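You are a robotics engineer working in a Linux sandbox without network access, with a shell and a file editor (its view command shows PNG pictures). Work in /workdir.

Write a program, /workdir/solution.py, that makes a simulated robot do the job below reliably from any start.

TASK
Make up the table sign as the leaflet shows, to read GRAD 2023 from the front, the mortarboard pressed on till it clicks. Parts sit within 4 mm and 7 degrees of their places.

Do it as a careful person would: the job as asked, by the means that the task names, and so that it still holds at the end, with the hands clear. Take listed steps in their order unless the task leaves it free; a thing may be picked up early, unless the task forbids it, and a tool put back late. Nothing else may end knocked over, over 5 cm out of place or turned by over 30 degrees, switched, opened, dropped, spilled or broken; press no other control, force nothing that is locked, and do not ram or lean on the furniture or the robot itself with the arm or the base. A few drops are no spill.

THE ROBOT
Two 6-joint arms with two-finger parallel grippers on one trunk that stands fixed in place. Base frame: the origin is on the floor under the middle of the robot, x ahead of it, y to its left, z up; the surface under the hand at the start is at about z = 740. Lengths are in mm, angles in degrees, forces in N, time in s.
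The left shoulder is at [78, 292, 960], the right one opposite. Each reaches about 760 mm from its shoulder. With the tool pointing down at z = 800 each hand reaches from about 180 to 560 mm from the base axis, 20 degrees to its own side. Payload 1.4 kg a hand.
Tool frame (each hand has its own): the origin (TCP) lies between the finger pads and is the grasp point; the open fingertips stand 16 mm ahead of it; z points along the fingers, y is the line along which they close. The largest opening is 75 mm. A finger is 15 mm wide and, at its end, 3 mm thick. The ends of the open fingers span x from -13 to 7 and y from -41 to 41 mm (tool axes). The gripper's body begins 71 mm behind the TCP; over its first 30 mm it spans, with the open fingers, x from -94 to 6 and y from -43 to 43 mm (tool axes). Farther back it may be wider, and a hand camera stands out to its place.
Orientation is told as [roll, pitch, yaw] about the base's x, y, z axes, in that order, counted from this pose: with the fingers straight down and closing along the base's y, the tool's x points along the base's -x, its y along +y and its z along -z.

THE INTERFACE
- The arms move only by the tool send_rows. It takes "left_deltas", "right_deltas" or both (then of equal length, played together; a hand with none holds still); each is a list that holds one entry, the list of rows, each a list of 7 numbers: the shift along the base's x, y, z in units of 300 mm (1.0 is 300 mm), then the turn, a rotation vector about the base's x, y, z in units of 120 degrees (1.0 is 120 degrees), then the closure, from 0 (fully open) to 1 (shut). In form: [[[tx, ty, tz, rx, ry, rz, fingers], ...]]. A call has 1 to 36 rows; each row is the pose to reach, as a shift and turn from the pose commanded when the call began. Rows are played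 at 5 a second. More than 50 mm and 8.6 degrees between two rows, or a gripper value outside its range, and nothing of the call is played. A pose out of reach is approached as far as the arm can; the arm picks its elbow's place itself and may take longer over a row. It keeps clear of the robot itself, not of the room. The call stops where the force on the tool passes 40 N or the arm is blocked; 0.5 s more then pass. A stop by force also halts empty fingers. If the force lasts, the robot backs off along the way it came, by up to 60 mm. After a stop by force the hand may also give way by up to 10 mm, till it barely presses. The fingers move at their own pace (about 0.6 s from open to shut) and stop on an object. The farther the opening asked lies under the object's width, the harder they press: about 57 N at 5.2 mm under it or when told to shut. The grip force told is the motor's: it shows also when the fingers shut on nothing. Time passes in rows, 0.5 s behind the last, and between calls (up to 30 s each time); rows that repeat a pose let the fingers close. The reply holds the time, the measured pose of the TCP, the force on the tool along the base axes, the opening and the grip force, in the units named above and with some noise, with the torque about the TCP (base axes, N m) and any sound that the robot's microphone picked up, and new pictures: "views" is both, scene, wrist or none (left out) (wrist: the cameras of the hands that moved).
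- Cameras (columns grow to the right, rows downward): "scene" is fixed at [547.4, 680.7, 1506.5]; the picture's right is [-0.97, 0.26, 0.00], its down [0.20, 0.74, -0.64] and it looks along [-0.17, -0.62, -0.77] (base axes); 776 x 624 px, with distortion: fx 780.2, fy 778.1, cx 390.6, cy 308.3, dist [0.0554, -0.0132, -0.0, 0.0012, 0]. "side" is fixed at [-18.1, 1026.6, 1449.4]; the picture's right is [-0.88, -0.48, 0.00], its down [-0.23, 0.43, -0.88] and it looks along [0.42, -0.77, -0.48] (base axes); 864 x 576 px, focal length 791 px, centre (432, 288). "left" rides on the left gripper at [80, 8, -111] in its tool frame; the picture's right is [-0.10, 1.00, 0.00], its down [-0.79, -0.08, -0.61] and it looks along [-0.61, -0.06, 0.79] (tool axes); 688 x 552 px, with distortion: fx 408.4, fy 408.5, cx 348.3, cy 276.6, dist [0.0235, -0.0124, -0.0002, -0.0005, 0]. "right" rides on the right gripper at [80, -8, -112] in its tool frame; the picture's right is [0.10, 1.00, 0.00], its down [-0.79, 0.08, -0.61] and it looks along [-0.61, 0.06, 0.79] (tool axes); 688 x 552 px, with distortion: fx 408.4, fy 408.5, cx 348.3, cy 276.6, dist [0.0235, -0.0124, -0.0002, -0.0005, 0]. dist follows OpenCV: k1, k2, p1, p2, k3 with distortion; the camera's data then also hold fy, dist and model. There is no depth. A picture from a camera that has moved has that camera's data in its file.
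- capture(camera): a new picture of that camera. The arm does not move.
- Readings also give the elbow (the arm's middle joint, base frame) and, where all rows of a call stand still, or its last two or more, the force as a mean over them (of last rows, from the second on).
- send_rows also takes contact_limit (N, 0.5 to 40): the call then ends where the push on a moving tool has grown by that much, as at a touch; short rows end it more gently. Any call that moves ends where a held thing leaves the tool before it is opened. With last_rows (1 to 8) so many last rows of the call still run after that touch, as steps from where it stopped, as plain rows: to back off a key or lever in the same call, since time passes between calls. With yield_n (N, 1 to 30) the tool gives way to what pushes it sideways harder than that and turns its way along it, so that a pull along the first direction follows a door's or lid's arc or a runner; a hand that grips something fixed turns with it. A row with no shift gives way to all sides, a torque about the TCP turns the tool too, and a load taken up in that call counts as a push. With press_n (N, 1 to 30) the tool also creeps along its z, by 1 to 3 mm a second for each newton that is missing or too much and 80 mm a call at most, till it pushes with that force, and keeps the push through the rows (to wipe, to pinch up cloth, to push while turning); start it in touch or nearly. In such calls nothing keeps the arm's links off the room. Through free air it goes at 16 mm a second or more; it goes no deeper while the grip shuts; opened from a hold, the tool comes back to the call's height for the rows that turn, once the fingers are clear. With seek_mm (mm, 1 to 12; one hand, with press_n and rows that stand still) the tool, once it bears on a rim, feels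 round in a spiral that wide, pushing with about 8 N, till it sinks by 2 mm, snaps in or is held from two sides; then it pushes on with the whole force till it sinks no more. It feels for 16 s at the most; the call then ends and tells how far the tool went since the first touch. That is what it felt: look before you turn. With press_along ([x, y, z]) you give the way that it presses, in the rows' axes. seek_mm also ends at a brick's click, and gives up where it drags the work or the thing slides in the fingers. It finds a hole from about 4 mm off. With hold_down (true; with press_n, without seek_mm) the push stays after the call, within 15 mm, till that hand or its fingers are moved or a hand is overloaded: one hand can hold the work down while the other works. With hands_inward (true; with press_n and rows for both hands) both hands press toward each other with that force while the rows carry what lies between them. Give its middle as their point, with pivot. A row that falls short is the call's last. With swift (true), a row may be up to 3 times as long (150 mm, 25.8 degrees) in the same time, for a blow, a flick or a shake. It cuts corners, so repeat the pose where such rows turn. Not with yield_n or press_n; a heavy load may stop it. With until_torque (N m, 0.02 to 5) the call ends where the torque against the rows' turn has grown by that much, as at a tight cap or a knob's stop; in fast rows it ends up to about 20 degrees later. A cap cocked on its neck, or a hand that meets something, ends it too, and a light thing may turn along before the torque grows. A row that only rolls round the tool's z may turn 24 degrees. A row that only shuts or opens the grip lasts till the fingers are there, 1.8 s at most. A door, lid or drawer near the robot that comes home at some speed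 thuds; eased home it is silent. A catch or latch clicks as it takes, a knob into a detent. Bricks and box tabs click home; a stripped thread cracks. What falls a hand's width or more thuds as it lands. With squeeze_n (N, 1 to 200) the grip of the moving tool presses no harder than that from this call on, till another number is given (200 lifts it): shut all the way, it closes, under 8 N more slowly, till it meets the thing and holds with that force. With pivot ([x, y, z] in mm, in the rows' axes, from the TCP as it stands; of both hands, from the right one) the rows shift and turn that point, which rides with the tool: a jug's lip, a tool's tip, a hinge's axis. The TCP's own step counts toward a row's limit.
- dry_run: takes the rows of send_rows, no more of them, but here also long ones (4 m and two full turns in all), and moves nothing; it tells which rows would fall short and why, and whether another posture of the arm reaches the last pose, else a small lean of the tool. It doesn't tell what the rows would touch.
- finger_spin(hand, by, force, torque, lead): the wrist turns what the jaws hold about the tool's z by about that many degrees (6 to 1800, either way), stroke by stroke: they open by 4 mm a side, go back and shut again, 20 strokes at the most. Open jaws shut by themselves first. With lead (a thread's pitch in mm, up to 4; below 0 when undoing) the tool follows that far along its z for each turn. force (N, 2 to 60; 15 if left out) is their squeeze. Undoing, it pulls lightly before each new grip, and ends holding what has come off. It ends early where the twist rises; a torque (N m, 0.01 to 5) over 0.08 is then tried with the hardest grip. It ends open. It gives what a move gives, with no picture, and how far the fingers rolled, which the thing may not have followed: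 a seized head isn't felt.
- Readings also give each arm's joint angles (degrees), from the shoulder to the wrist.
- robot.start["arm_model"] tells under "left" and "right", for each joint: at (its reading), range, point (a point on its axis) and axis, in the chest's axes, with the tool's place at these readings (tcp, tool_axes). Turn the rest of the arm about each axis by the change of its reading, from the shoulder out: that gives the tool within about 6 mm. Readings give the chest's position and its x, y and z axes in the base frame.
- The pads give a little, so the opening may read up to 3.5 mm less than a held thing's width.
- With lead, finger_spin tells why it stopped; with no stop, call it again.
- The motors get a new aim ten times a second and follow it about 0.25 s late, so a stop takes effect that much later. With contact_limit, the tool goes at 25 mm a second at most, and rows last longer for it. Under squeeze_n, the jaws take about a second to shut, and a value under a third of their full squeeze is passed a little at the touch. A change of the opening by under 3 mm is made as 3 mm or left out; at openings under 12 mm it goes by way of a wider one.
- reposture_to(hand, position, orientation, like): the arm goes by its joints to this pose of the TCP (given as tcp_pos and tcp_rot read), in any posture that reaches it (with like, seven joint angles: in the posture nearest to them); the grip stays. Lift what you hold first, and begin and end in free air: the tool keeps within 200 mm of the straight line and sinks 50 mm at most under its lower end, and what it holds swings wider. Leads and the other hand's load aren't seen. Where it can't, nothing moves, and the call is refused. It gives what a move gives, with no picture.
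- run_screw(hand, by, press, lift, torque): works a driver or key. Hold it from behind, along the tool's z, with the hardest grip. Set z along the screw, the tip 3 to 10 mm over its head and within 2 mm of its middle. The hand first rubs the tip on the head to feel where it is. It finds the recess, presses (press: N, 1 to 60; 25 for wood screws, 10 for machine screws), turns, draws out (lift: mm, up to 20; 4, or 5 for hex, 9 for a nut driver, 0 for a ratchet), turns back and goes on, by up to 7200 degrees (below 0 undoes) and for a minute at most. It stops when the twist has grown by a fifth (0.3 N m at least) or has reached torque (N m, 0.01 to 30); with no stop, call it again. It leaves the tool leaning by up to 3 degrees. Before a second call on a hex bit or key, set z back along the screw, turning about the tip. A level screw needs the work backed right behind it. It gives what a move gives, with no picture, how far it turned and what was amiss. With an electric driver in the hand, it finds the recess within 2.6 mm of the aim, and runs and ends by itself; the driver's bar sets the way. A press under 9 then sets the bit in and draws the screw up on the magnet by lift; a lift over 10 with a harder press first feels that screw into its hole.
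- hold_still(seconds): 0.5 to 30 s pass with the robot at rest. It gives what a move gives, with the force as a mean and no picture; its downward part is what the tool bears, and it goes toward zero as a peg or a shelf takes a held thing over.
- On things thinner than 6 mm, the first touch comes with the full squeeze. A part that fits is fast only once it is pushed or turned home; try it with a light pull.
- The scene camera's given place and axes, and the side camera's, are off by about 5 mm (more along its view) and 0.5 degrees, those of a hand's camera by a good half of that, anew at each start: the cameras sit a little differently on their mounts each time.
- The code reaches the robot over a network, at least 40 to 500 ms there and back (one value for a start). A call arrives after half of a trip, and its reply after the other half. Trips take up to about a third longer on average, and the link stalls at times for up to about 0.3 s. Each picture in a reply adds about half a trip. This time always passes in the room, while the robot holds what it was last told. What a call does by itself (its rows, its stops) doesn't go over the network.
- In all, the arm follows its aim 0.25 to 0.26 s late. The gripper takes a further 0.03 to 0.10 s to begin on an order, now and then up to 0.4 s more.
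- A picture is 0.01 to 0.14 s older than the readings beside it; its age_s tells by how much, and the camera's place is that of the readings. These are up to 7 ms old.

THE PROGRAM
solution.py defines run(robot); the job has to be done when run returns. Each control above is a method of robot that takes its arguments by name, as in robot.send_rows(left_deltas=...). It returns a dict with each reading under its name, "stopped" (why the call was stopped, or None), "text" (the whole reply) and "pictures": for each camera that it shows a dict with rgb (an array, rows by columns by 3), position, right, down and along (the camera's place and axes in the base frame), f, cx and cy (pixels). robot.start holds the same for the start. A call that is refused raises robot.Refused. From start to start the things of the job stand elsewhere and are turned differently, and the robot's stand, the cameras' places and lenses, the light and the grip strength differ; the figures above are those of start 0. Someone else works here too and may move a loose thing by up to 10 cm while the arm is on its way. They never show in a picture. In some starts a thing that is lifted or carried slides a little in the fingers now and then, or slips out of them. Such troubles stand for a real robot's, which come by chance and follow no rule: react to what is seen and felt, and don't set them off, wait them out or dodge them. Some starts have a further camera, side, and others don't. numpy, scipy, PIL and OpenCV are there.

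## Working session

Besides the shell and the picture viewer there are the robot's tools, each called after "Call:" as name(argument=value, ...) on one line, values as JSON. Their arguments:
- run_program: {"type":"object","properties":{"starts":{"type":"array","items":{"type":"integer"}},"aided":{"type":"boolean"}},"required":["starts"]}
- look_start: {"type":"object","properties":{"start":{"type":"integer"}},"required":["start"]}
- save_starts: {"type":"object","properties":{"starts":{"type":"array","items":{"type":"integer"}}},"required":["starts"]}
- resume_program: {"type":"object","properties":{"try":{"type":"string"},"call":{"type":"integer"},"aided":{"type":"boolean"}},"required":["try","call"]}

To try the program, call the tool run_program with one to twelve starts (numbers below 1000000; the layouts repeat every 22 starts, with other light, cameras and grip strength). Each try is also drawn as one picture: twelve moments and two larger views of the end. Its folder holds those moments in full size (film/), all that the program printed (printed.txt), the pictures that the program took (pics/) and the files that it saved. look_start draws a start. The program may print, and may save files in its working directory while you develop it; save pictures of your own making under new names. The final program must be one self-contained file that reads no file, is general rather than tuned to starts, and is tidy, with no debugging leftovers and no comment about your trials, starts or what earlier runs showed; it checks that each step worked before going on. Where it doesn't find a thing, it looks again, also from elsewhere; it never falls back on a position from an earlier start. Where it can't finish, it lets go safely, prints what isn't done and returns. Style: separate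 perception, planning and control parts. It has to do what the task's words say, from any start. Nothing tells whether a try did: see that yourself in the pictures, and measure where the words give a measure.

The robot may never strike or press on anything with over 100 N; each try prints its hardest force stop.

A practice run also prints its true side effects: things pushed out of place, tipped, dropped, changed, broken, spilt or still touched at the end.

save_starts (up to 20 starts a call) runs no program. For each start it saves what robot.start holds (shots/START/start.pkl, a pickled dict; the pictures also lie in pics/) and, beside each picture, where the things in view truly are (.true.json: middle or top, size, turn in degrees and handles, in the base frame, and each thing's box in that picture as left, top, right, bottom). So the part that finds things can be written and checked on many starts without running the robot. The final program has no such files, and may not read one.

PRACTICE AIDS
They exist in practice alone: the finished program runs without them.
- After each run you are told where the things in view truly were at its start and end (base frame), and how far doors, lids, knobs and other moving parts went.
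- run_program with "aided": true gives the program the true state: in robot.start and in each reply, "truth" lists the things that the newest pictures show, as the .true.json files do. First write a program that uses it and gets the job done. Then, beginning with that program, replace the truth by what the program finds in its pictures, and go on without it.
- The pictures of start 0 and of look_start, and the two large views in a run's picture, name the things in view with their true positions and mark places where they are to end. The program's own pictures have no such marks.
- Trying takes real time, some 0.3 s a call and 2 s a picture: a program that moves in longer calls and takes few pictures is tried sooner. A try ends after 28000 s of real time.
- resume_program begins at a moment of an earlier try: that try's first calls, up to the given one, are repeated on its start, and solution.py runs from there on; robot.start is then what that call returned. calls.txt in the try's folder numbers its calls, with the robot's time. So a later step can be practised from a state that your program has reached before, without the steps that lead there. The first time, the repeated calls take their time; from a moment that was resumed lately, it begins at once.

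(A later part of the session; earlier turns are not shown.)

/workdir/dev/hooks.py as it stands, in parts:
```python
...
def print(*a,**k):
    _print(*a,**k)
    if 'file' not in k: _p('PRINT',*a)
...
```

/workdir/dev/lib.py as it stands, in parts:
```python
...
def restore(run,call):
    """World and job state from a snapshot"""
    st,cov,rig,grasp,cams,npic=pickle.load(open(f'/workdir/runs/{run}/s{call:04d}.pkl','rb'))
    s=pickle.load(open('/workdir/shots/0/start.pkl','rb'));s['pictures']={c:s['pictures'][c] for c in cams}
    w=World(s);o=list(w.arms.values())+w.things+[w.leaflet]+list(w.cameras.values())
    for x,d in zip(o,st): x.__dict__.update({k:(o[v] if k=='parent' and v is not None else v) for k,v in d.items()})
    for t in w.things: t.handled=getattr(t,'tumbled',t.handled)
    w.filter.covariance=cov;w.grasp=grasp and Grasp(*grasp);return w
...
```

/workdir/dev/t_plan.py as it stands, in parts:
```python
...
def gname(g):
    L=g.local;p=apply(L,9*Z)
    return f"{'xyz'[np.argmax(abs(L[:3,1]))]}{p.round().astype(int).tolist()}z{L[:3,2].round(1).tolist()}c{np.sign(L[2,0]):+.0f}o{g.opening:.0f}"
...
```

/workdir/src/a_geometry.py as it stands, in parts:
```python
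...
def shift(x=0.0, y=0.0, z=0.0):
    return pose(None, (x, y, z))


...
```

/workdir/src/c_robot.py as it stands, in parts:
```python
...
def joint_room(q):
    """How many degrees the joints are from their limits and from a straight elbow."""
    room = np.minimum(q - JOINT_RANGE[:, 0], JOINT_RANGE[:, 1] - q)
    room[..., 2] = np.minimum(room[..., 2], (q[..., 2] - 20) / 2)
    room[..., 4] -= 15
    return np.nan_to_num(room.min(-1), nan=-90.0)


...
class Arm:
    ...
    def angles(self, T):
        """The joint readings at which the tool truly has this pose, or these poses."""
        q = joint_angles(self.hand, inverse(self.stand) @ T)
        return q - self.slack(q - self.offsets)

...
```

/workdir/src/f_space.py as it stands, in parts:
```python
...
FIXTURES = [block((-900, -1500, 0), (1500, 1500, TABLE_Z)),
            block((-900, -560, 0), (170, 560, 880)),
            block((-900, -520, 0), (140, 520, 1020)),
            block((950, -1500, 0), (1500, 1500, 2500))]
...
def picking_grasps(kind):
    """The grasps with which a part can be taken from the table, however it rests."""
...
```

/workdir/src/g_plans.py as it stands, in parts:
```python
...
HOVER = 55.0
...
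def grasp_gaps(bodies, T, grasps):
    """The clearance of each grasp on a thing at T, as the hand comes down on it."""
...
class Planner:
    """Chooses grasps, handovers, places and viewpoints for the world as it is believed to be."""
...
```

View /tmp/m.jpg

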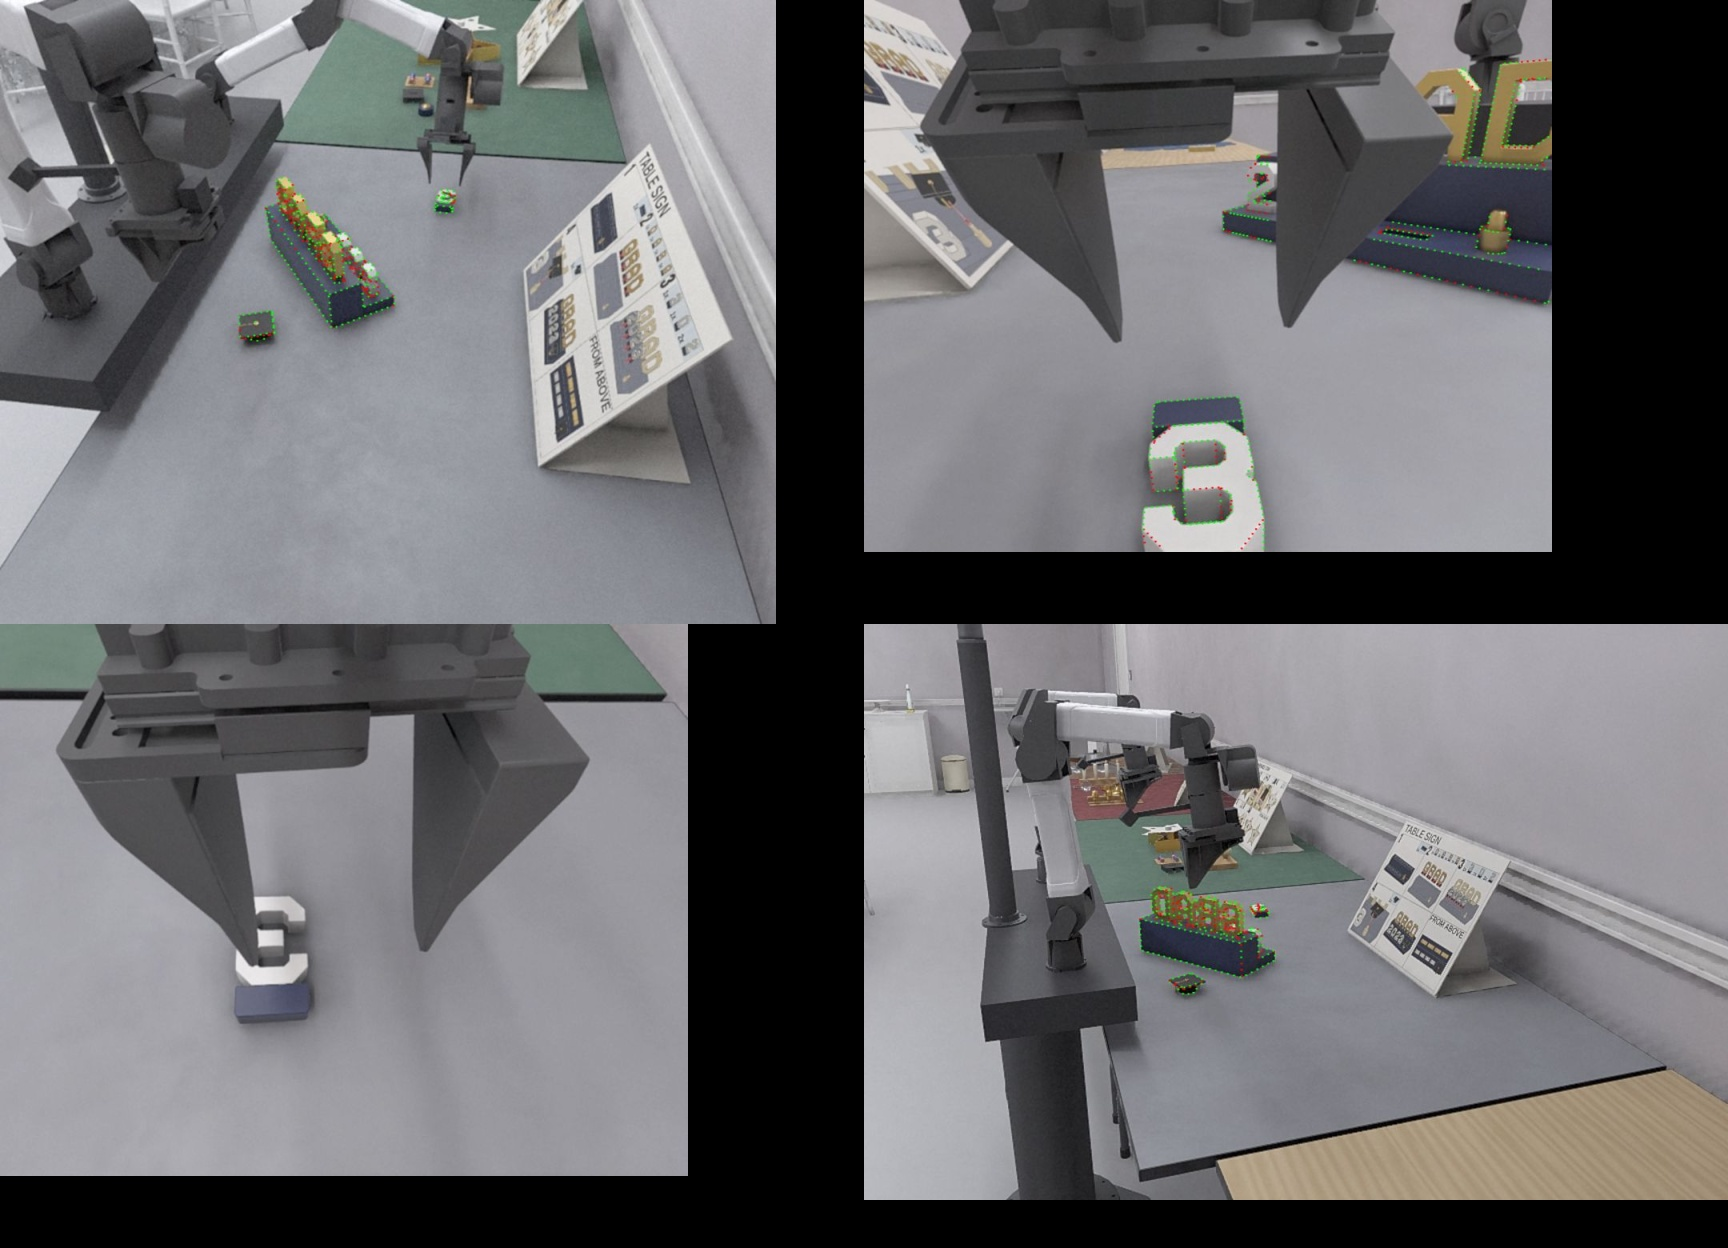

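```bash
cd /workdir && cat src/c_robot.py && cat > dev/t_47.py <<'E'
exec(open('/workdir/dev/t_plan.py').read().split("if __name__")[0])
for c in (433,):
    w=restore('016_start47',c);pl=Planner(w)
    p=[t for t in w.parts if t.kind=='3'][0]
    T=p.pose;gs=picking_grasps('3');print(T.round(3))
    tools=T@np.array([g.local for g in gs])
    a=w.arms['left']
    r=np.minimum(*(joint_room(a.angles(shift(z=z)@tools)) for z in (0,HOVER)))
    g1=grasp_gaps([(p.shape,T)],T,gs);g2=grasp_gaps(FIXTURES,T,gs)
    for g,x,y,z in zip(gs,r,g1,g2):
        if x>-20 and z>-5: print(gname(g),round(x,1),round(y,1),round(z,1))
E
python3 dev/t_47.py
```

```text
# ======================================================================================
# Models: the arms and their grippers
# ======================================================================================

DOWN = pose(np.diag([-1.0, 1.0, -1.0]))
FULL_OPENING = 75.0
JOINT_RANGE = np.array([(-148, 173), (-88, 118), (2, 175), (-88, 88), (2, 178), (-118, 118)], float)
PLAY = np.array([0.15, 0.05, 0, 0, 0, 0])
UPPER_ARM, FOREARM, WRIST_LINK = 264.0, (245.0, 0.0, 60.0), 74.0
WRIST_TO_TOOL = np.array([44.0, 0.0, 166.3])

# A finger from its root to its tip: z, its thickness there, and the x of its back edge.
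FINGER = np.array([(-66, 25, -94), (-53, 25, -94), (-40, 19.5, -60), (-28, 14.3, -42),
                   (-12, 7.4, -30), (3.5, 4.7, -19), (16, 2.5, -7)], float)
FINGER_FRONT = 7.0
PALM = ((-94, -43, -101), (6, 43, -66))
# The gripper's motor, the camera's stalk and the camera: two ends and a radius each.
GRIPPER_RODS = [((-44, 0, -110), (-44, 0, -166), 32), ((-20, 0, -125), (85, 0, -122), 10),
                ((87, -8, -120), (87, 8, -120), 17)]
# The arm: the link frame, two ends in that frame and a radius for each rod.
ARM_RODS = [(0, (0, 0, 0), (0, 0, UPPER_ARM), 42), (1, (0, 0, -5), (20, 0, 50), 52),
            (1, (20, 0, 60), FOREARM, 36), (2, (0, 0, 0), (0, 0, -WRIST_LINK), 44),
            (2, (0, 0, -WRIST_LINK), (72, 0, -WRIST_LINK), 42)]


def link_frames(hand, q):
    """The poses of shoulder, elbow, forearm's end, wrist and tool at these joint angles."""
    s = side_of(hand)
    q = np.moveaxis(np.asarray(q, float), -1, 0)
    shoulder = shift(60, 300 * s, 960) @ rot_z(-s * q[0]) @ shift(20) @ rot_y(q[1])
    elbow = shoulder @ shift(z=UPPER_ARM) @ rot_y(q[2] - 90)
    end = elbow @ shift(*FOREARM) @ rot_y(q[3] - 90)
    wrist = end @ shift(z=-WRIST_LINK) @ rot_x(s * (q[4] - 90)) @ rot_z(s * q[5]) @ DOWN
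    return np.stack([shoulder, elbow, end, wrist, wrist @ shift(*WRIST_TO_TOOL)])


def tool_pose(hand, q):
    return link_frames(hand, q)[-1]


def joint_angles(hand, T):
    """The joint angles, elbow up, for a tool pose or a stack of them; NaN where out of reach."""
    s = side_of(hand)
    wrist = T[..., :3, 3] - T[..., :3, :3] @ WRIST_TO_TOOL - (60, 300 * s, 960)
    swing = np.arctan2(wrist[..., 1], wrist[..., 0]) / RAD
    M = rot_z(-swing) @ T @ DOWN
    pitch = np.arctan2(M[..., 0, 2], M[..., 2, 2])
    out = np.hypot(wrist[..., 0], wrist[..., 1]) - 20 + WRIST_LINK * np.sin(pitch)
    up = wrist[..., 2] + WRIST_LINK * np.cos(pitch)
    fore = np.linalg.norm(FOREARM)
    cosine = (out ** 2 + up ** 2 - UPPER_ARM ** 2 - fore ** 2) / (2 * UPPER_ARM * fore)
    bend = np.arccos(np.where(abs(cosine) <= 1, cosine, np.nan))
    lean = np.arctan2(out, up) - np.arctan2(fore * np.sin(bend), UPPER_ARM + fore * cosine)
    elbow = bend + np.arctan2(FOREARM[2], FOREARM[0])
    return np.stack([-s * swing, lean / RAD, elbow / RAD, wrap((pitch - lean - elbow) / RAD + 180),
                     90 - s * np.arcsin(np.clip(M[..., 1, 2], -1, 1)) / RAD,
                     s * np.arctan2(M[..., 1, 0], M[..., 1, 1]) / RAD], -1)


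def joint_room(q):
    """How many degrees the joints are from their limits and from a straight elbow."""
    room = np.minimum(q - JOINT_RANGE[:, 0], JOINT_RANGE[:, 1] - q)
    room[..., 2] = np.minimum(room[..., 2], (q[..., 2] - 20) / 2)
    room[..., 4] -= 15
    return np.nan_to_num(room.min(-1), nan=-90.0)


def tool_jacobian(hand, q):
    """The tool's step for one degree of each joint."""
    poses = tool_pose(hand, q + np.vstack([np.zeros(6), 0.01 * np.eye(6)]))
    return np.stack([difference(T, poses[0]) for T in poses[1:]], 1) / 0.01


def gravity_levers(hand, q):
    """How far the gripper's weight rises with each joint, in units of 200 mm a radian."""
    moved = np.asarray(q)[..., None, :] + np.vstack([np.zeros(6), np.eye(6)])
    height = (tool_pose(hand, moved) @ (-40, 0, -110, 1))[..., 2]
    return (height[..., 1:] - height[..., :1]) / RAD / 200


def gripper_shape(opening):
    def distance(points):
        x, y, z = np.moveaxis(points, -1, 0)
        out = abs(y) - opening / 2
        thickness, back = (np.interp(z, FINGER[:, 0], FINGER[:, i]) for i in (1, 2))
        gaps = np.stack([np.maximum(-out, 0.92 * (out - thickness)),
                         np.maximum(x - FINGER_FRONT, 0.7 * (back - x)),
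                         np.maximum(z - FINGER[-1, 0], FINGER[0, 0] - z)], -1)
        fingers = np.linalg.norm(np.maximum(gaps, 0), axis=-1) + np.minimum(gaps.max(-1), 0)
        return np.minimum.reduce([fingers, box_distance(points, *PALM)]
                                 + [rod_distance(points, *rod) for rod in GRIPPER_RODS])

    return Shape((-94, -63, -200), (105, 63, 16), distance)


@functools.lru_cache(None)
def gripper_balls(opening):
    """Balls that cover a gripper, as rows of centre and radius; the fingers' come first."""
    balls = []
    for z in (16, 10, 3.5, -4, -12, -20, -28, -40, -53, -66):
        thickness, back = (np.interp(z, FINGER[:, 0], FINGER[:, i]) for i in (1, 2))
        for x in lattice([back], [FINGER_FRONT], 12 if z > -30 else 25)[:, 0]:
            balls += [(x, sign * (opening / 2 + out), z, 0)
                      for sign in (-1, 1) for out in (0, thickness)]
    balls += [(*point, 0) for point in shell(*PALM, 26)]
    for start, end, radius in GRIPPER_RODS:
        count = int(np.linalg.norm(np.subtract(end, start)) / radius) + 2
        balls += [(*point, radius) for point in np.linspace(start, end, count)]
    return np.array(balls, float)


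def finger_outline(hand, opening):
    """The straight pieces of the fingers' outline as their own camera sees it."""
    half, front = opening / 2, 6.6
    lines = []
    for sign, root in ((-1, [(25.1, -53.4), (25.1, -61.5)]), (1, [(21.6, -46)])):
        outer = [(front, sign * (half + out), z) for out, z in [(2.5, 16), (7.4, -11.7)] + root]
        inner = [(x, sign * (half + 0.7), z) for x, z in ((-6.5, 17.3), (-19, 3.5), (-38.6, -28))]
        lines += list(zip(outer, outer[1:])) + list(zip(inner, inner[1:]))
    lines.append(((front - 2, -half - 25.1, -61.5), (front - 25, -half - 25.1, -61.5)))
    lines.append(((front, half - 30, -63.4), (front, half - 12, -63.4)))
    return np.array(lines) * (1, side_of(hand), 1)


def gripper_screens(hand, opening):
    """Sets of points whose convex hulls hide what the gripper hides from its own camera."""
    half = opening / 2
    screens = [shell((-94, -46, -85), (8, 46, -67), 20),
               shell((-30, half - 38, -72), (7, half + 26, -63), 20)]
    for sign in (-1, 1):
        for pair in zip(FINGER, FINGER[1:]):
            screens.append([(x, sign * (half + out), z) for z, thickness, back in pair
                            for x in (FINGER_FRONT, back) for out in (0, thickness)])
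    return [np.array(screen) * (1, side_of(hand), 1) for screen in screens]


class Arm:
    """An arm's last readings, and what is known of the way they differ from the truth."""

    def __init__(self, hand):
        self.hand = hand
        self.offsets = np.zeros(6)
        self.flex = np.array([0, -0.22, -0.07, -0.7, -1.05, 0])
        self.base = shift(450, 0, TABLE_Z)
        self.wander = np.zeros(6)
        self.play = np.zeros(6)
        self.q = self.read = self.opening = self.force = None

    def take(self, reply):
        turned = Rotation.from_euler("xyz", reply[self.hand + "_tcp_rot"], degrees=True)
        self.read = pose(turned.as_matrix(), reply[self.hand + "_tcp_pos"]) @ DOWN
        told = np.delete(reply[self.hand + "_joint angles"], 2)
        exact = joint_angles(self.hand, self.read)
        q = exact if np.all(abs(exact - told) < 1) else told
        if self.q is not None:
            self.play = np.clip(self.play - (q - self.q), -PLAY, PLAY)
        self.q = q
        self.opening = reply[self.hand + "_width"]
        self.force = np.array(reply[self.hand + "_force"])

    @property
    def stand(self):
        return self.base @ shift(-450, 0, -TABLE_Z)

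    def slack(self, q):
        return self.offsets + self.flex * gravity_levers(self.hand, q)

    def frames(self, q):
        """The true link frames at these joint readings."""
        return self.stand @ link_frames(self.hand, q + self.slack(q))

    def angles(self, T):
        """The joint readings at which the tool truly has this pose, or these poses."""
        q = joint_angles(self.hand, inverse(self.stand) @ T)
        return q - self.slack(q - self.offsets)

    @property
    def pose(self):
        """The true pose of the tool now."""
        true = self.stand @ tool_pose(self.hand, self.q + self.slack(self.q) + self.play)
        return nudged(true @ inverse(tool_pose(self.hand, self.q)) @ self.read, self.wander)

    def bodies(self):
        """The gripper and the links as shapes with their poses."""
        frames = self.frames(self.q)
        rods = [(apply(frames[link], np.array(ends)), radius) for link, *ends, radius in ARM_RODS]
        ends = np.vstack([ends for ends, _ in rods])

        def distance(points):
            return np.minimum.reduce([rod_distance(points, *ends, radius) for ends, radius in rods])

        return [(gripper_shape(self.opening), self.pose),
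                (Shape(ends.min(0) - 52, ends.max(0) + 52, distance), np.eye(4))]
[[ -1.    -0.     0.06 570.15]
 [  0.06  -0.     1.   197.22]
 [ -0.     1.     0.   748.03]
 [  0.     0.     0.     1.  ]]
x[0, 5, 8]z[-0.0, -0.8, -0.6]c+1o58 2.5 10.7 2.8
x[0, 5, 8]z[-0.0, -0.8, -0.6]c+1o46 2.5 4.7 2.8
x[0, 5, 8]z[-0.0, -0.9, -0.5]c-1o58 -1.4 9.8 2.8
x[0, 5, 8]z[-0.0, -0.9, -0.5]c-1o46 -1.4 3.8 2.8
x[0, 5, 8]z[-0.0, -0.9, -0.5]c+1o58 3.4 10.7 2.8
x[0, 5, 8]z[-0.0, -0.9, -0.5]c+1o46 3.4 4.7 2.8
x[0, 4, 8]z[-0.0, -0.9, -0.3]c-1o58 3.2 10.1 2.8
x[0, 4, 8]z[-0.0, -0.9, -0.3]c-1o46 3.2 4.1 2.8
x[0, 4, 8]z[-0.0, -0.9, -0.3]c+1o58 1.5 10.7 2.8
x[0, 4, 8]z[-0.0, -0.9, -0.3]c+1o46 1.5 4.7 2.8
x[0, 4, 52]z[-0.0, -0.9, -0.3]c+1o58 1.3 10.8 3.0
x[0, 4, 52]z[-0.0, -0.9, -0.3]c+1o46 1.3 4.8 3.0
x[0, 3, 8]z[-0.0, -1.0, -0.2]c-1o58 3.8 10.3 2.8
x[0, 3, 8]z[-0.0, -1.0, -0.2]c-1o46 3.8 4.3 2.8
x[0, 3, 52]z[-0.0, -1.0, -0.2]c-1o58 -0.7 10.6 3.0
x[0, 3, 52]z[-0.0, -1.0, -0.2]c-1o46 -0.7 4.6 3.0
x[0, 3, 52]z[-0.0, -1.0, -0.2]c+1o58 0.7 10.7 3.0
x[0, 3, 52]z[-0.0, -1.0, -0.2]c+1o46 0.7 4.7 3.0
x[0, 2, 8]z[-0.0, -1.0, -0.0]c-1o58 2.0 10.3 2.8
x[0, 2, 8]z[-0.0, -1.0, -0.0]c-1o46 2.0 4.3 2.8
x[0, 2, 52]z[-0.0, -1.0, -0.0]c-1o58 2.1 10.6 2.9
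x[0, 2, 52]z[-0.0, -1.0, -0.0]c-1o46 2.1 4.6 2.9
x[0, 3, 52]z[-0.0, -1.0, 0.2]c-1o58 0.6 10.6 2.9
x[0, 3, 52]z[-0.0, -1.0, 0.2]c-1o46 0.6 4.6 2.9
```

Call:
run_program(starts=[52,54,55,56,57,58,59,60,61,62,63,64])

```text
start 52: the program ran to its end; ended at 860 s after 520 calls; force stops 0; side effects: none; picture: runs/017_start52/film.png
truly, at the start (base frame, mm): sign plinth middle [647.0, -49.0, 779.0], turned -82.0 degrees; g-shaped letter middle [668.0, -362.0, 748.0], turned -102.0 degrees; r-shaped letter middle [484.0, 33.0, 748.0], turned -118.0 degrees; a-shaped letter middle [610.0, -258.0, 748.0], turned -86.0 degrees; d-shaped letter middle [592.0, 296.0, 748.0], turned -86.0 degrees; two-shaped numeral middle [318.0, -182.0, 748.0], turned -68.0 degrees; zero-shaped numeral middle [553.0, 227.0, 748.0], turned -101.0 degrees; two-shaped numeral middle [407.0, 139.0, 748.0], turned -122.0 degrees; three-shaped numeral middle [491.0, -315.0, 748.0], turned -77.0 degrees; mortarboard middle [461.0, -162.0, 751.0], turned -120.0 degrees
truly, at the end (base frame, mm): sign plinth middle [363.0, 97.0, 779.0], turned -45.0 degrees; g-shaped letter middle [315.0, 188.0, 846.0], turned -45.0 degrees; r-shaped letter middle [361.0, 141.0, 846.0], turned -45.0 degrees; a-shaped letter middle [408.0, 95.0, 846.0], turned -45.0 degrees; d-shaped letter middle [454.0, 48.0, 846.0], turned -45.0 degrees; two-shaped numeral middle [265.0, 153.0, 781.0], turned -45.0 degrees; zero-shaped numeral middle [300.0, 118.0, 781.0], turned -45.0 degrees; two-shaped numeral middle [336.0, 82.0, 781.0], turned -45.0 degrees; three-shaped numeral middle [371.0, 47.0, 781.0], turned -45.0 degrees; mortarboard middle [409.0, -4.0, 791.0], turned -45.0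 degrees
Trouble: the 2 isn't where it was
The sign is made up.
calls 520 pics 226 clock 858 cpu 90

start 54: the program ran to its end; ended at 912 s after 481 calls; force stops 0; side effects: none; picture: runs/017_start54/film.png
truly, at the start (base frame, mm): sign plinth middle [449.0, -90.0, 779.0], turned 175.0 degrees; g-shaped letter middle [598.0, -482.0, 748.0], turned -75.0 degrees; r-shaped letter middle [651.0, 70.0, 748.0], turned -79.0 degrees; a-shaped letter middle [660.0, -280.0, 748.0], turned -53.0 degrees; d-shaped letter middle [660.0, 161.0, 748.0], turned -87.0 degrees; two-shaped numeral middle [347.0, -262.0, 748.0], turned -108.0 degrees; zero-shaped numeral middle [547.0, 185.0, 748.0], turned -78.0 degrees; two-shaped numeral middle [399.0, 59.0, 748.0], turned -82.0 degrees; three-shaped numeral middle [466.0, -365.0, 748.0], turned -113.0 degrees; mortarboard middle [474.0, -257.0, 751.0], turned 59.0 degrees
truly, at the end (base frame, mm): sign plinth middle [449.0, -90.0, 779.0], turned 175.0 degrees; g-shaped letter middle [544.0, -129.0, 846.0], turned 175.0 degrees; r-shaped letter middle [479.0, -123.0, 846.0], turned 175.0 degrees; a-shaped letter middle [413.0, -117.0, 846.0], turned 174.0 degrees; d-shaped letter middle [347.0, -111.0, 846.0], turned 175.0 degrees; two-shaped numeral middle [460.0, -61.0, 781.0], turned 175.0 degrees; zero-shaped numeral middle [510.0, -66.0, 781.0], turned 174.0 degrees; two-shaped numeral middle [560.0, -71.0, 781.0], turned 175.0 degrees; three-shaped numeral middle [411.0, -57.0, 781.0], turned 175.0 degrees; mortarboard middle [349.0, -43.0, 791.0], turned 174.0 degrees
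The sign is made up.
calls 481 pics 196 clock 909 cpu 66

start 55: the program ran to its end; ended at 1109 s after 557 calls; force stops 0; side effects: none; picture: runs/017_start55/film.png
truly, at the start (base frame, mm): sign plinth middle [574.0, 12.0, 779.0], turned -104.0 degrees; g-shaped letter middle [582.0, -309.0, 748.0], turned -100.0 degrees; r-shaped letter middle [561.0, 220.0, 748.0], turned -95.0 degrees; a-shaped letter middle [585.0, -219.0, 748.0], turned -86.0 degrees; d-shaped letter middle [588.0, 333.0, 748.0], turned -70.0 degrees; two-shaped numeral middle [359.0, -197.0, 748.0], turned -99.0 degrees; zero-shaped numeral middle [427.0, 266.0, 748.0], turned -107.0 degrees; two-shaped numeral middle [330.0, 114.0, 748.0], turned -112.0 degrees; three-shaped numeral middle [480.0, -328.0, 748.0], turned -69.0 degrees; mortarboard middle [316.0, -71.0, 751.0], turned -137.0 degrees
truly, at the end (base frame, mm): sign plinth middle [349.0, 46.0, 779.0], turned -65.0 degrees; g-shaped letter middle [334.0, 148.0, 846.0], turned -65.0 degrees; r-shaped letter middle [362.0, 89.0, 846.0], turned -65.0 degrees; a-shaped letter middle [390.0, 29.0, 846.0], turned -64.0 degrees; d-shaped letter middle [419.0, -30.0, 846.0], turned -65.0 degrees; two-shaped numeral middle [275.0, 132.0, 781.0], turned -65.0 degrees; zero-shaped numeral middle [297.0, 87.0, 781.0], turned -65.0 degrees; two-shaped numeral middle [318.0, 42.0, 781.0], turned -64.0 degrees; three-shaped numeral middle [339.0, -4.0, 781.0], turned -65.0 degrees; mortarboard middle [359.0, -64.0, 791.0], turned -64.0 degrees
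Trouble: the cap slipped from the right hand
Trouble: the 0 isn't where it should be
Trouble: the 0 isn't where it should be
Trouble: the 0 isn't where it should be
Trouble: the 0 isn't where it should be
Trouble: the 0 isn't where it should be
Trouble: the right hand is held up
The sign is made up.
calls 557 pics 240 clock 1106 cpu 91

start 56: the program ran to its end; ended at 469 s after 254 calls; force stops 0; side effects: sg two is still touched; picture: runs/017_start56/film.png
truly, at the start (base frame, mm): sign plinth middle [511.0, 3.0, 779.0], turned 0.0 degrees; g-shaped letter middle [555.0, -363.0, 748.0], turned -100.0 degrees; r-shaped letter middle [560.0, 171.0, 748.0], turned -98.0 degrees; a-shaped letter middle [588.0, -259.0, 748.0], turned -109.0 degrees; d-shaped letter middle [588.0, 274.0, 748.0], turned -117.0 degrees; two-shaped numeral middle [365.0, -150.0, 748.0], turned -105.0 degrees; zero-shaped numeral middle [383.0, 216.0, 748.0], turned -94.0 degrees; two-shaped numeral middle [370.0, 116.0, 748.0], turned -91.0 degrees; three-shaped numeral middle [350.0, -295.0, 748.0], turned -97.0 degrees; mortarboard middle [614.0, -132.0, 751.0], turned -145.0 degrees
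truly, at the end (base frame, mm): sign plinth middle [360.0, 27.0, 779.0], turned 40.0 degrees; g-shaped letter middle [265.0, -14.0, 846.0], turned 40.0 degrees; r-shaped letter middle [315.0, 29.0, 846.0], turned 40.0 degrees; a-shaped letter middle [366.0, 71.0, 846.0], turned 41.0 degrees; d-shaped letter middle [416.0, 114.0, 846.0], turned 41.0 degrees; two-shaped numeral middle [365.0, -150.0, 748.0], turned -105.0 degrees; zero-shaped numeral middle [383.0, 216.0, 748.0], turned -94.0 degrees; two-shaped numeral middle [366.0, 242.0, 877.0], turned 157.0 degrees; mortarboard middle [614.0, -132.0, 751.0], turned -145.0 degrees
Trouble: no free route for the left arm
Trouble: no free route for the left arm
Trouble: no free route for the left arm
Trouble: no free route for the left arm
Trouble: no free route for the left arm
Trouble: no free route for the left arm
Trouble: no free route for the left arm
Trouble: no free route for the left arm
Trouble: no free route for the left arm
Trouble: no free route for the left arm
Trouble: no free route for the left arm
Trouble: no free route for the left arm
Trouble: no free route for the left arm
Trouble: no free route for the left arm
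Trouble: no free route for the left arm
Trouble: no free route for the left arm
Trouble: no free route for the right arm
Not in place: 2, 0, 2, 3, cap
calls 254 pics 111 clock 469 cpu 86

start 57: the program ran to its end; ended at 1042 s after 365 calls; force stops 0; side effects: none; picture: runs/017_start57/film.png
truly, at the start (base frame, mm): sign plinth middle [590.0, -83.0, 779.0], turned 93.0 degrees; g-shaped letter middle [689.0, -374.0, 748.0], turned -89.0 degrees; r-shaped letter middle [557.0, 121.0, 748.0], turned -85.0 degrees; a-shaped letter middle [613.0, -291.0, 748.0], turned -83.0 degrees; d-shaped letter middle [573.0, 245.0, 748.0], turned -109.0 degrees; two-shaped numeral middle [359.0, -297.0, 748.0], turned -66.0 degrees; zero-shaped numeral middle [449.0, 244.0, 748.0], turned -69.0 degrees; two-shaped numeral middle [391.0, 10.0, 748.0], turned -79.0 degrees; three-shaped numeral middle [476.0, -421.0, 748.0], turned -103.0 degrees; mortarboard middle [469.0, -158.0, 751.0], turned 88.0 degrees
truly, at the end (base frame, mm): sign plinth middle [372.0, -86.0, 779.0], turned 133.0 degrees; g-shaped letter middle [417.0, -179.0, 846.0], turned 133.0 degrees; r-shaped letter middle [557.0, 121.0, 748.0], turned -85.0 degrees; a-shaped letter middle [613.0, -291.0, 748.0], turned -83.0 degrees; d-shaped letter middle [573.0, 245.0, 748.0], turned -109.0 degrees; two-shaped numeral middle [359.0, -297.0, 748.0], turned -66.0 degrees; zero-shaped numeral middle [449.0, 244.0, 748.0], turned -69.0 degrees; two-shaped numeral middle [347.0, 152.0, 748.0], turned -19.0 degrees; three-shaped numeral middle [476.0, -421.0, 748.0], turned -103.0 degrees; mortarboard middle [349.0, -418.0, 751.0], turned 0.0 degrees
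Trouble: can't find the plinth
Trouble: can't find the plinth
Trouble: can't find the plinth
Trouble: can't find the plinth
                                          ~~~~~~~~~~~~^^^^^^^^
  File "solution.py", line 2181, in picture
    return self.world.develop(camera, self.robot.capture(camera=camera)["pictures"][camera])
                                      ~~~~~~~~~~~~~~~~~~^^^^^^^^^^^^^^^
  File "solution.py", line 2584, in f
    if _S['calls']>globals().get('CALL_CAP',1000) or _time.process_time()>globals().get('CPU_CAP',420): raise RuntimeError('dev cap')
                                                                                                        ^^^^^^^^^^^^^^^^^^^^^^^^^^^^^
RuntimeError: dev cap

calls 365 pics 203 clock 1042 cpu 421

start 58: the program ran to its end; ended at 803 s after 468 calls; force stops 0; side effects: none; picture: runs/017_start58/film.png
truly, at the start (base frame, mm): sign plinth middle [463.0, -34.0, 779.0], turned -171.0 degrees; g-shaped letter middle [557.0, -395.0, 748.0], turned -83.0 degrees; r-shaped letter middle [667.0, 105.0, 748.0], turned -71.0 degrees; a-shaped letter middle [550.0, -178.0, 748.0], turned -62.0 degrees; d-shaped letter middle [624.0, 247.0, 748.0], turned -79.0 degrees; two-shaped numeral middle [335.0, -210.0, 748.0], turned -63.0 degrees; zero-shaped numeral middle [407.0, 233.0, 748.0], turned -117.0 degrees; two-shaped numeral middle [558.0, 148.0, 748.0], turned -122.0 degrees; three-shaped numeral middle [506.0, -291.0, 748.0], turned -80.0 degrees; mortarboard middle [344.0, -302.0, 751.0], turned -74.0 degrees
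truly, at the end (base frame, mm): sign plinth middle [358.0, -24.0, 779.0], turned 129.0 degrees; g-shaped letter middle [396.0, -120.0, 846.0], turned 128.0 degrees; r-shaped letter middle [355.0, -68.0, 846.0], turned 129.0 degrees; a-shaped letter middle [314.0, -17.0, 846.0], turned 129.0 degrees; d-shaped letter middle [273.0, 35.0, 846.0], turned 128.0 degrees; two-shaped numeral middle [387.0, -12.0, 781.0], turned 129.0 degrees; zero-shaped numeral middle [418.0, -51.0, 781.0], turned 128.0 degrees; two-shaped numeral middle [449.0, -90.0, 781.0], turned 128.0 degrees; three-shaped numeral middle [356.0, 27.0, 781.0], turned 128.0 degrees; mortarboard middle [323.0, 81.0, 791.0], turned 129.0 degrees
The sign is made up.
calls 468 pics 202 clock 802 cpu 80

start 59: the program ran to its end; ended at 922 s after 543 calls; force stops 0; side effects: none; picture: runs/017_start59/film.png
truly, at the start (base frame, mm): sign plinth middle [573.0, -66.0, 779.0], turned -79.0 degrees; g-shaped letter middle [647.0, -383.0, 748.0], turned -128.0 degrees; r-shaped letter middle [563.0, 142.0, 748.0], turned -96.0 degrees; a-shaped letter middle [668.0, -282.0, 748.0], turned -89.0 degrees; d-shaped letter middle [560.0, 265.0, 748.0], turned -75.0 degrees; two-shaped numeral middle [487.0, -286.0, 748.0], turned -119.0 degrees; zero-shaped numeral middle [315.0, 112.0, 748.0], turned -46.0 degrees; two-shaped numeral middle [360.0, 16.0, 748.0], turned -99.0 degrees; three-shaped numeral middle [511.0, -362.0, 748.0], turned -95.0 degrees; mortarboard middle [312.0, -146.0, 751.0], turned 141.0 degrees
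truly, at the end (base frame, mm): sign plinth middle [333.0, 55.0, 779.0], turned -61.0 degrees; g-shaped letter middle [312.0, 156.0, 846.0], turned -61.0 degrees; r-shaped letter middle [343.0, 98.0, 846.0], turned -62.0 degrees; a-shaped letter middle [375.0, 40.0, 846.0], turned -61.0 degrees; d-shaped letter middle [407.0, -17.0, 846.0], turned -61.0 degrees; two-shaped numeral middle [254.0, 136.0, 781.0], turned -62.0 degrees; zero-shaped numeral middle [278.0, 92.0, 781.0], turned -62.0 degrees; two-shaped numeral middle [302.0, 48.0, 781.0], turned -61.0 degrees; three-shaped numeral middle [326.0, 5.0, 781.0], turned -61.0 degrees; mortarboard middle [349.0, -55.0, 791.0], turned -61.0 degrees
Trouble: the right hand is held up
Trouble: the right hand is held up
Trouble: the right hand is held up
The sign is made up.
calls 543 pics 229 clock 921 cpu 105

start 60: the program ran to its end; ended at 833 s after 474 calls; force stops 0; side effects: none; picture: runs/017_start60/film.png
truly, at the start (base frame, mm): sign plinth middle [507.0, -79.0, 779.0], turned 93.0 degrees; g-shaped letter middle [592.0, -414.0, 748.0], turned -80.0 degrees; r-shaped letter middle [598.0, 155.0, 748.0], turned -78.0 degrees; a-shaped letter middle [566.0, -284.0, 748.0], turned -92.0 degrees; d-shaped letter middle [638.0, 239.0, 748.0], turned -82.0 degrees; two-shaped numeral middle [395.0, -285.0, 748.0], turned -58.0 degrees; zero-shaped numeral middle [352.0, 215.0, 748.0], turned -52.0 degrees; two-shaped numeral middle [445.0, 134.0, 748.0], turned -81.0 degrees; three-shaped numeral middle [479.0, -406.0, 748.0], turned -104.0 degrees; mortarboard middle [330.0, -170.0, 751.0], turned 45.0 degrees
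truly, at the end (base frame, mm): sign plinth middle [346.0, -59.0, 779.0], turned 115.0 degrees; g-shaped letter middle [360.0, -161.0, 846.0], turned 116.0 degrees; r-shaped letter middle [333.0, -101.0, 846.0], turned 115.0 degrees; a-shaped letter middle [304.0, -42.0, 846.0], turned 115.0 degrees; d-shaped letter middle [277.0, 18.0, 846.0], turned 115.0 degrees; two-shaped numeral middle [377.0, -54.0, 781.0], turned 115.0 degrees; zero-shaped numeral middle [398.0, -100.0, 781.0], turned 115.0 degrees; two-shaped numeral middle [419.0, -145.0, 781.0], turned 115.0 degrees; mortarboard middle [336.0, 51.0, 791.0], turned 115.0 degrees
Trouble: the 2 isn't where it should be
Trouble: the 2 isn't where it should be
The sign is made up.
calls 474 pics 207 clock 832 cpu 81

start 61: the program ran to its end; ended at 927 s after 536 calls; force stops 0; side effects: none; picture: runs/017_start61/film.png
truly, at the start (base frame, mm): sign plinth middle [515.0, 66.0, 779.0], turned -179.0 degrees; g-shaped letter middle [609.0, -264.0, 748.0], turned -90.0 degrees; r-shaped letter middle [571.0, 205.0, 748.0], turned -54.0 degrees; a-shaped letter middle [609.0, -156.0, 748.0], turned -91.0 degrees; d-shaped letter middle [703.0, 304.0, 748.0], turned -100.0 degrees; two-shaped numeral middle [364.0, -148.0, 748.0], turned -68.0 degrees; zero-shaped numeral middle [531.0, 364.0, 748.0], turned -62.0 degrees; two-shaped numeral middle [462.0, 265.0, 748.0], turned -123.0 degrees; three-shaped numeral middle [471.0, -315.0, 748.0], turned -88.0 degrees; mortarboard middle [323.0, -60.0, 751.0], turned -149.0 degrees
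truly, at the end (base frame, mm): sign plinth middle [367.0, 104.0, 779.0], turned 161.0 degrees; g-shaped letter middle [451.0, 43.0, 846.0], turned 162.0 degrees; r-shaped letter middle [388.0, 65.0, 846.0], turned 161.0 degrees; a-shaped letter middle [326.0, 86.0, 846.0], turned 161.0 degrees; d-shaped letter middle [263.0, 108.0, 846.0], turned 162.0 degrees; two-shaped numeral middle [480.0, 97.0, 781.0], turned 161.0 degrees; zero-shaped numeral middle [432.0, 113.0, 781.0], turned 161.0 degrees; two-shaped numeral middle [385.0, 129.0, 781.0], turned 161.0 degrees; three-shaped numeral middle [338.0, 146.0, 781.0], turned 161.0 degrees; mortarboard middle [281.0, 174.0, 791.0], turned 161.0 degrees
Trouble: the G isn't where it was
The sign is made up.
calls 536 pics 241 clock 926 cpu 99

start 62: the program ran to its end; ended at 1507 s after 583 calls; force stops 0; side effects: none; picture: runs/017_start62/film.png
truly, at the start (base frame, mm): sign plinth middle [602.0, -90.0, 779.0], turned -87.0 degrees; g-shaped letter middle [652.0, -431.0, 748.0], turned -126.0 degrees; r-shaped letter middle [552.0, 122.0, 748.0], turned -80.0 degrees; a-shaped letter middle [554.0, -292.0, 748.0], turned -86.0 degrees; d-shaped letter middle [661.0, 195.0, 748.0], turned -93.0 degrees; two-shaped numeral middle [440.0, -322.0, 748.0], turned -107.0 degrees; zero-shaped numeral middle [523.0, 217.0, 748.0], turned -91.0 degrees; two-shaped numeral middle [395.0, -27.0, 748.0], turned -76.0 degrees; three-shaped numeral middle [534.0, -360.0, 748.0], turned -82.0 degrees; mortarboard middle [374.0, -111.0, 751.0], turned 80.0 degrees
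truly, at the end (base frame, mm): sign plinth middle [299.0, 98.0, 779.0], turned -47.0 degrees; g-shaped letter middle [652.0, -431.0, 748.0], turned -126.0 degrees; r-shaped letter middle [283.0, -205.0, 748.0], turned 159.0 degrees; a-shaped letter middle [554.0, -292.0, 748.0], turned -86.0 degrees; d-shaped letter middle [661.0, 195.0, 748.0], turned -93.0 degrees; two-shaped numeral middle [440.0, -322.0, 748.0], turned -107.0 degrees; zero-shaped numeral middle [523.0, 217.0, 748.0], turned -91.0 degrees; two-shaped numeral middle [286.0, -33.0, 748.0], turned 36.0 degrees; three-shaped numeral middle [534.0, -360.0, 748.0], turned -82.0 degrees; mortarboard middle [374.0, -111.0, 751.0], turned 80.0 degrees
Trouble: can't find the plinth
Trouble: can't find the plinth
Trouble: can't find the plinth
Trouble: can't find the plinth
Trouble: can't find the plinth
Trouble: can't find the plinth
Trouble: can't find the plinth
Trouble: can't find the plinth
                                          ~~~~~~~~~~~~^^^^^^^^
  File "solution.py", line 2181, in picture
    return self.world.develop(camera, self.robot.capture(camera=camera)["pictures"][camera])
                                      ~~~~~~~~~~~~~~~~~~^^^^^^^^^^^^^^^
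  File "solution.py", line 2584, in f
    if _S['calls']>globals().get('CALL_CAP',1000) or _time.process_time()>globals().get('CPU_CAP',420): raise RuntimeError('dev cap')
                                                                                                        ^^^^^^^^^^^^^^^^^^^^^^^^^^^^^
RuntimeError: dev cap

calls 583 pics 354 clock 1505 cpu 420

start 63: the program ran to its end; ended at 1163 s after 606 calls; force stops 0; side effects: none; picture: runs/017_start63/film.png
truly, at the start (base frame, mm): sign plinth middle [590.0, -41.0, 779.0], turned 116.0 degrees; g-shaped letter middle [584.0, -422.0, 748.0], turned -83.0 degrees; r-shaped letter middle [582.0, 175.0, 748.0], turned -89.0 degrees; a-shaped letter middle [656.0, -250.0, 748.0], turned -86.0 degrees; d-shaped letter middle [566.0, 258.0, 748.0], turned -97.0 degrees; two-shaped numeral middle [475.0, -287.0, 748.0], turned -108.0 degrees; zero-shaped numeral middle [379.0, 220.0, 748.0], turned -59.0 degrees; two-shaped numeral middle [358.0, 58.0, 748.0], turned -58.0 degrees; three-shaped numeral middle [380.0, -243.0, 748.0], turned -49.0 degrees; mortarboard middle [383.0, -108.0, 751.0], turned 73.0 degrees
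truly, at the end (base frame, mm): sign plinth middle [346.0, 10.0, 779.0], turned 98.0 degrees; g-shaped letter middle [330.0, -92.0, 846.0], turned 98.0 degrees; r-shaped letter middle [321.0, -26.0, 846.0], turned 98.0 degrees; a-shaped letter middle [312.0, 39.0, 846.0], turned 98.0 degrees; d-shaped letter middle [302.0, 104.0, 846.0], turned 98.0 degrees; two-shaped numeral middle [377.0, 6.0, 781.0], turned 98.0 degrees; zero-shaped numeral middle [384.0, -44.0, 781.0], turned -83.0 degrees; two-shaped numeral middle [391.0, -94.0, 781.0], turned 98.0 degrees; three-shaped numeral middle [370.0, 55.0, 781.0], turned 97.0 degrees; mortarboard middle [369.0, 119.0, 791.0], turned 99.0 degrees
Trouble: the G isn't where it was
Trouble: the R has slid in the fingers
Trouble: the 0 slipped from the left hand
Trouble: no free route for the left arm
Trouble: no free route for the left arm
Trouble: the right hand is held up
The sign is made up.
calls 606 pics 247 clock 1161 cpu 99

start 64: the program ran to its end; ended at 1058 s after 429 calls; force stops 0; side effects: sg g is still touched; picture: runs/017_start64/film.png
truly, at the start (base frame, mm): sign plinth middle [461.0, -9.0, 779.0], turned 150.0 degrees; g-shaped letter middle [641.0, -398.0, 748.0], turned -80.0 degrees; r-shaped letter middle [558.0, 173.0, 748.0], turned -99.0 degrees; a-shaped letter middle [546.0, -225.0, 748.0], turned -86.0 degrees; d-shaped letter middle [679.0, 256.0, 748.0], turned -102.0 degrees; two-shaped numeral middle [423.0, -290.0, 748.0], turned -103.0 degrees; zero-shaped numeral middle [421.0, 252.0, 748.0], turned -92.0 degrees; two-shaped numeral middle [421.0, 183.0, 748.0], turned -113.0 degrees; three-shaped numeral middle [513.0, -372.0, 748.0], turned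 -46.0 degrees; mortarboard middle [417.0, -194.0, 751.0], turned 19.0 degrees
truly, at the end (base frame, mm): sign plinth middle [355.0, -43.0, 779.0], turned 130.0 degrees; g-shaped letter middle [639.0, -399.0, 797.0], turned -79.0 degrees; r-shaped letter middle [558.0, 173.0, 748.0], turned -99.0 degrees; a-shaped letter middle [546.0, -225.0, 748.0], turned -86.0 degrees; d-shaped letter middle [679.0, 256.0, 748.0], turned -102.0 degrees; two-shaped numeral middle [423.0, -290.0, 748.0], turned -103.0 degrees; zero-shaped numeral middle [421.0, 252.0, 748.0], turned -92.0 degrees; two-shaped numeral middle [421.0, 183.0, 748.0], turned -113.0 degrees; three-shaped numeral middle [513.0, -372.0, 748.0], turned -46.0 degrees; mortarboard middle [315.0, -245.0, 751.0], turned 60.0 degrees; leaflet middle [799.0, -119.0, 873.0], turned -105.0 degrees
Trouble: can't find the G
Trouble: can't find the G
Trouble: can't find the G
Trouble: can't find the G
Trouble: no free route for the right arm
Trouble: no free route for the right arm
Trouble: no free route for the right arm
Trouble: no free route for the right arm
Trouble: no free route for the right arm
Trouble: no free route for the right arm
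Trouble: no free route for the right arm
Trouble: no free route for the right arm
Trouble: no free route for the right arm
Trouble: no free route for the right arm
Trouble: no free route for the right arm
Not in place: G, R, A, D, 2, 0, 2, 3, cap
calls 429 pics 257 clock 1058 cpu 426
```

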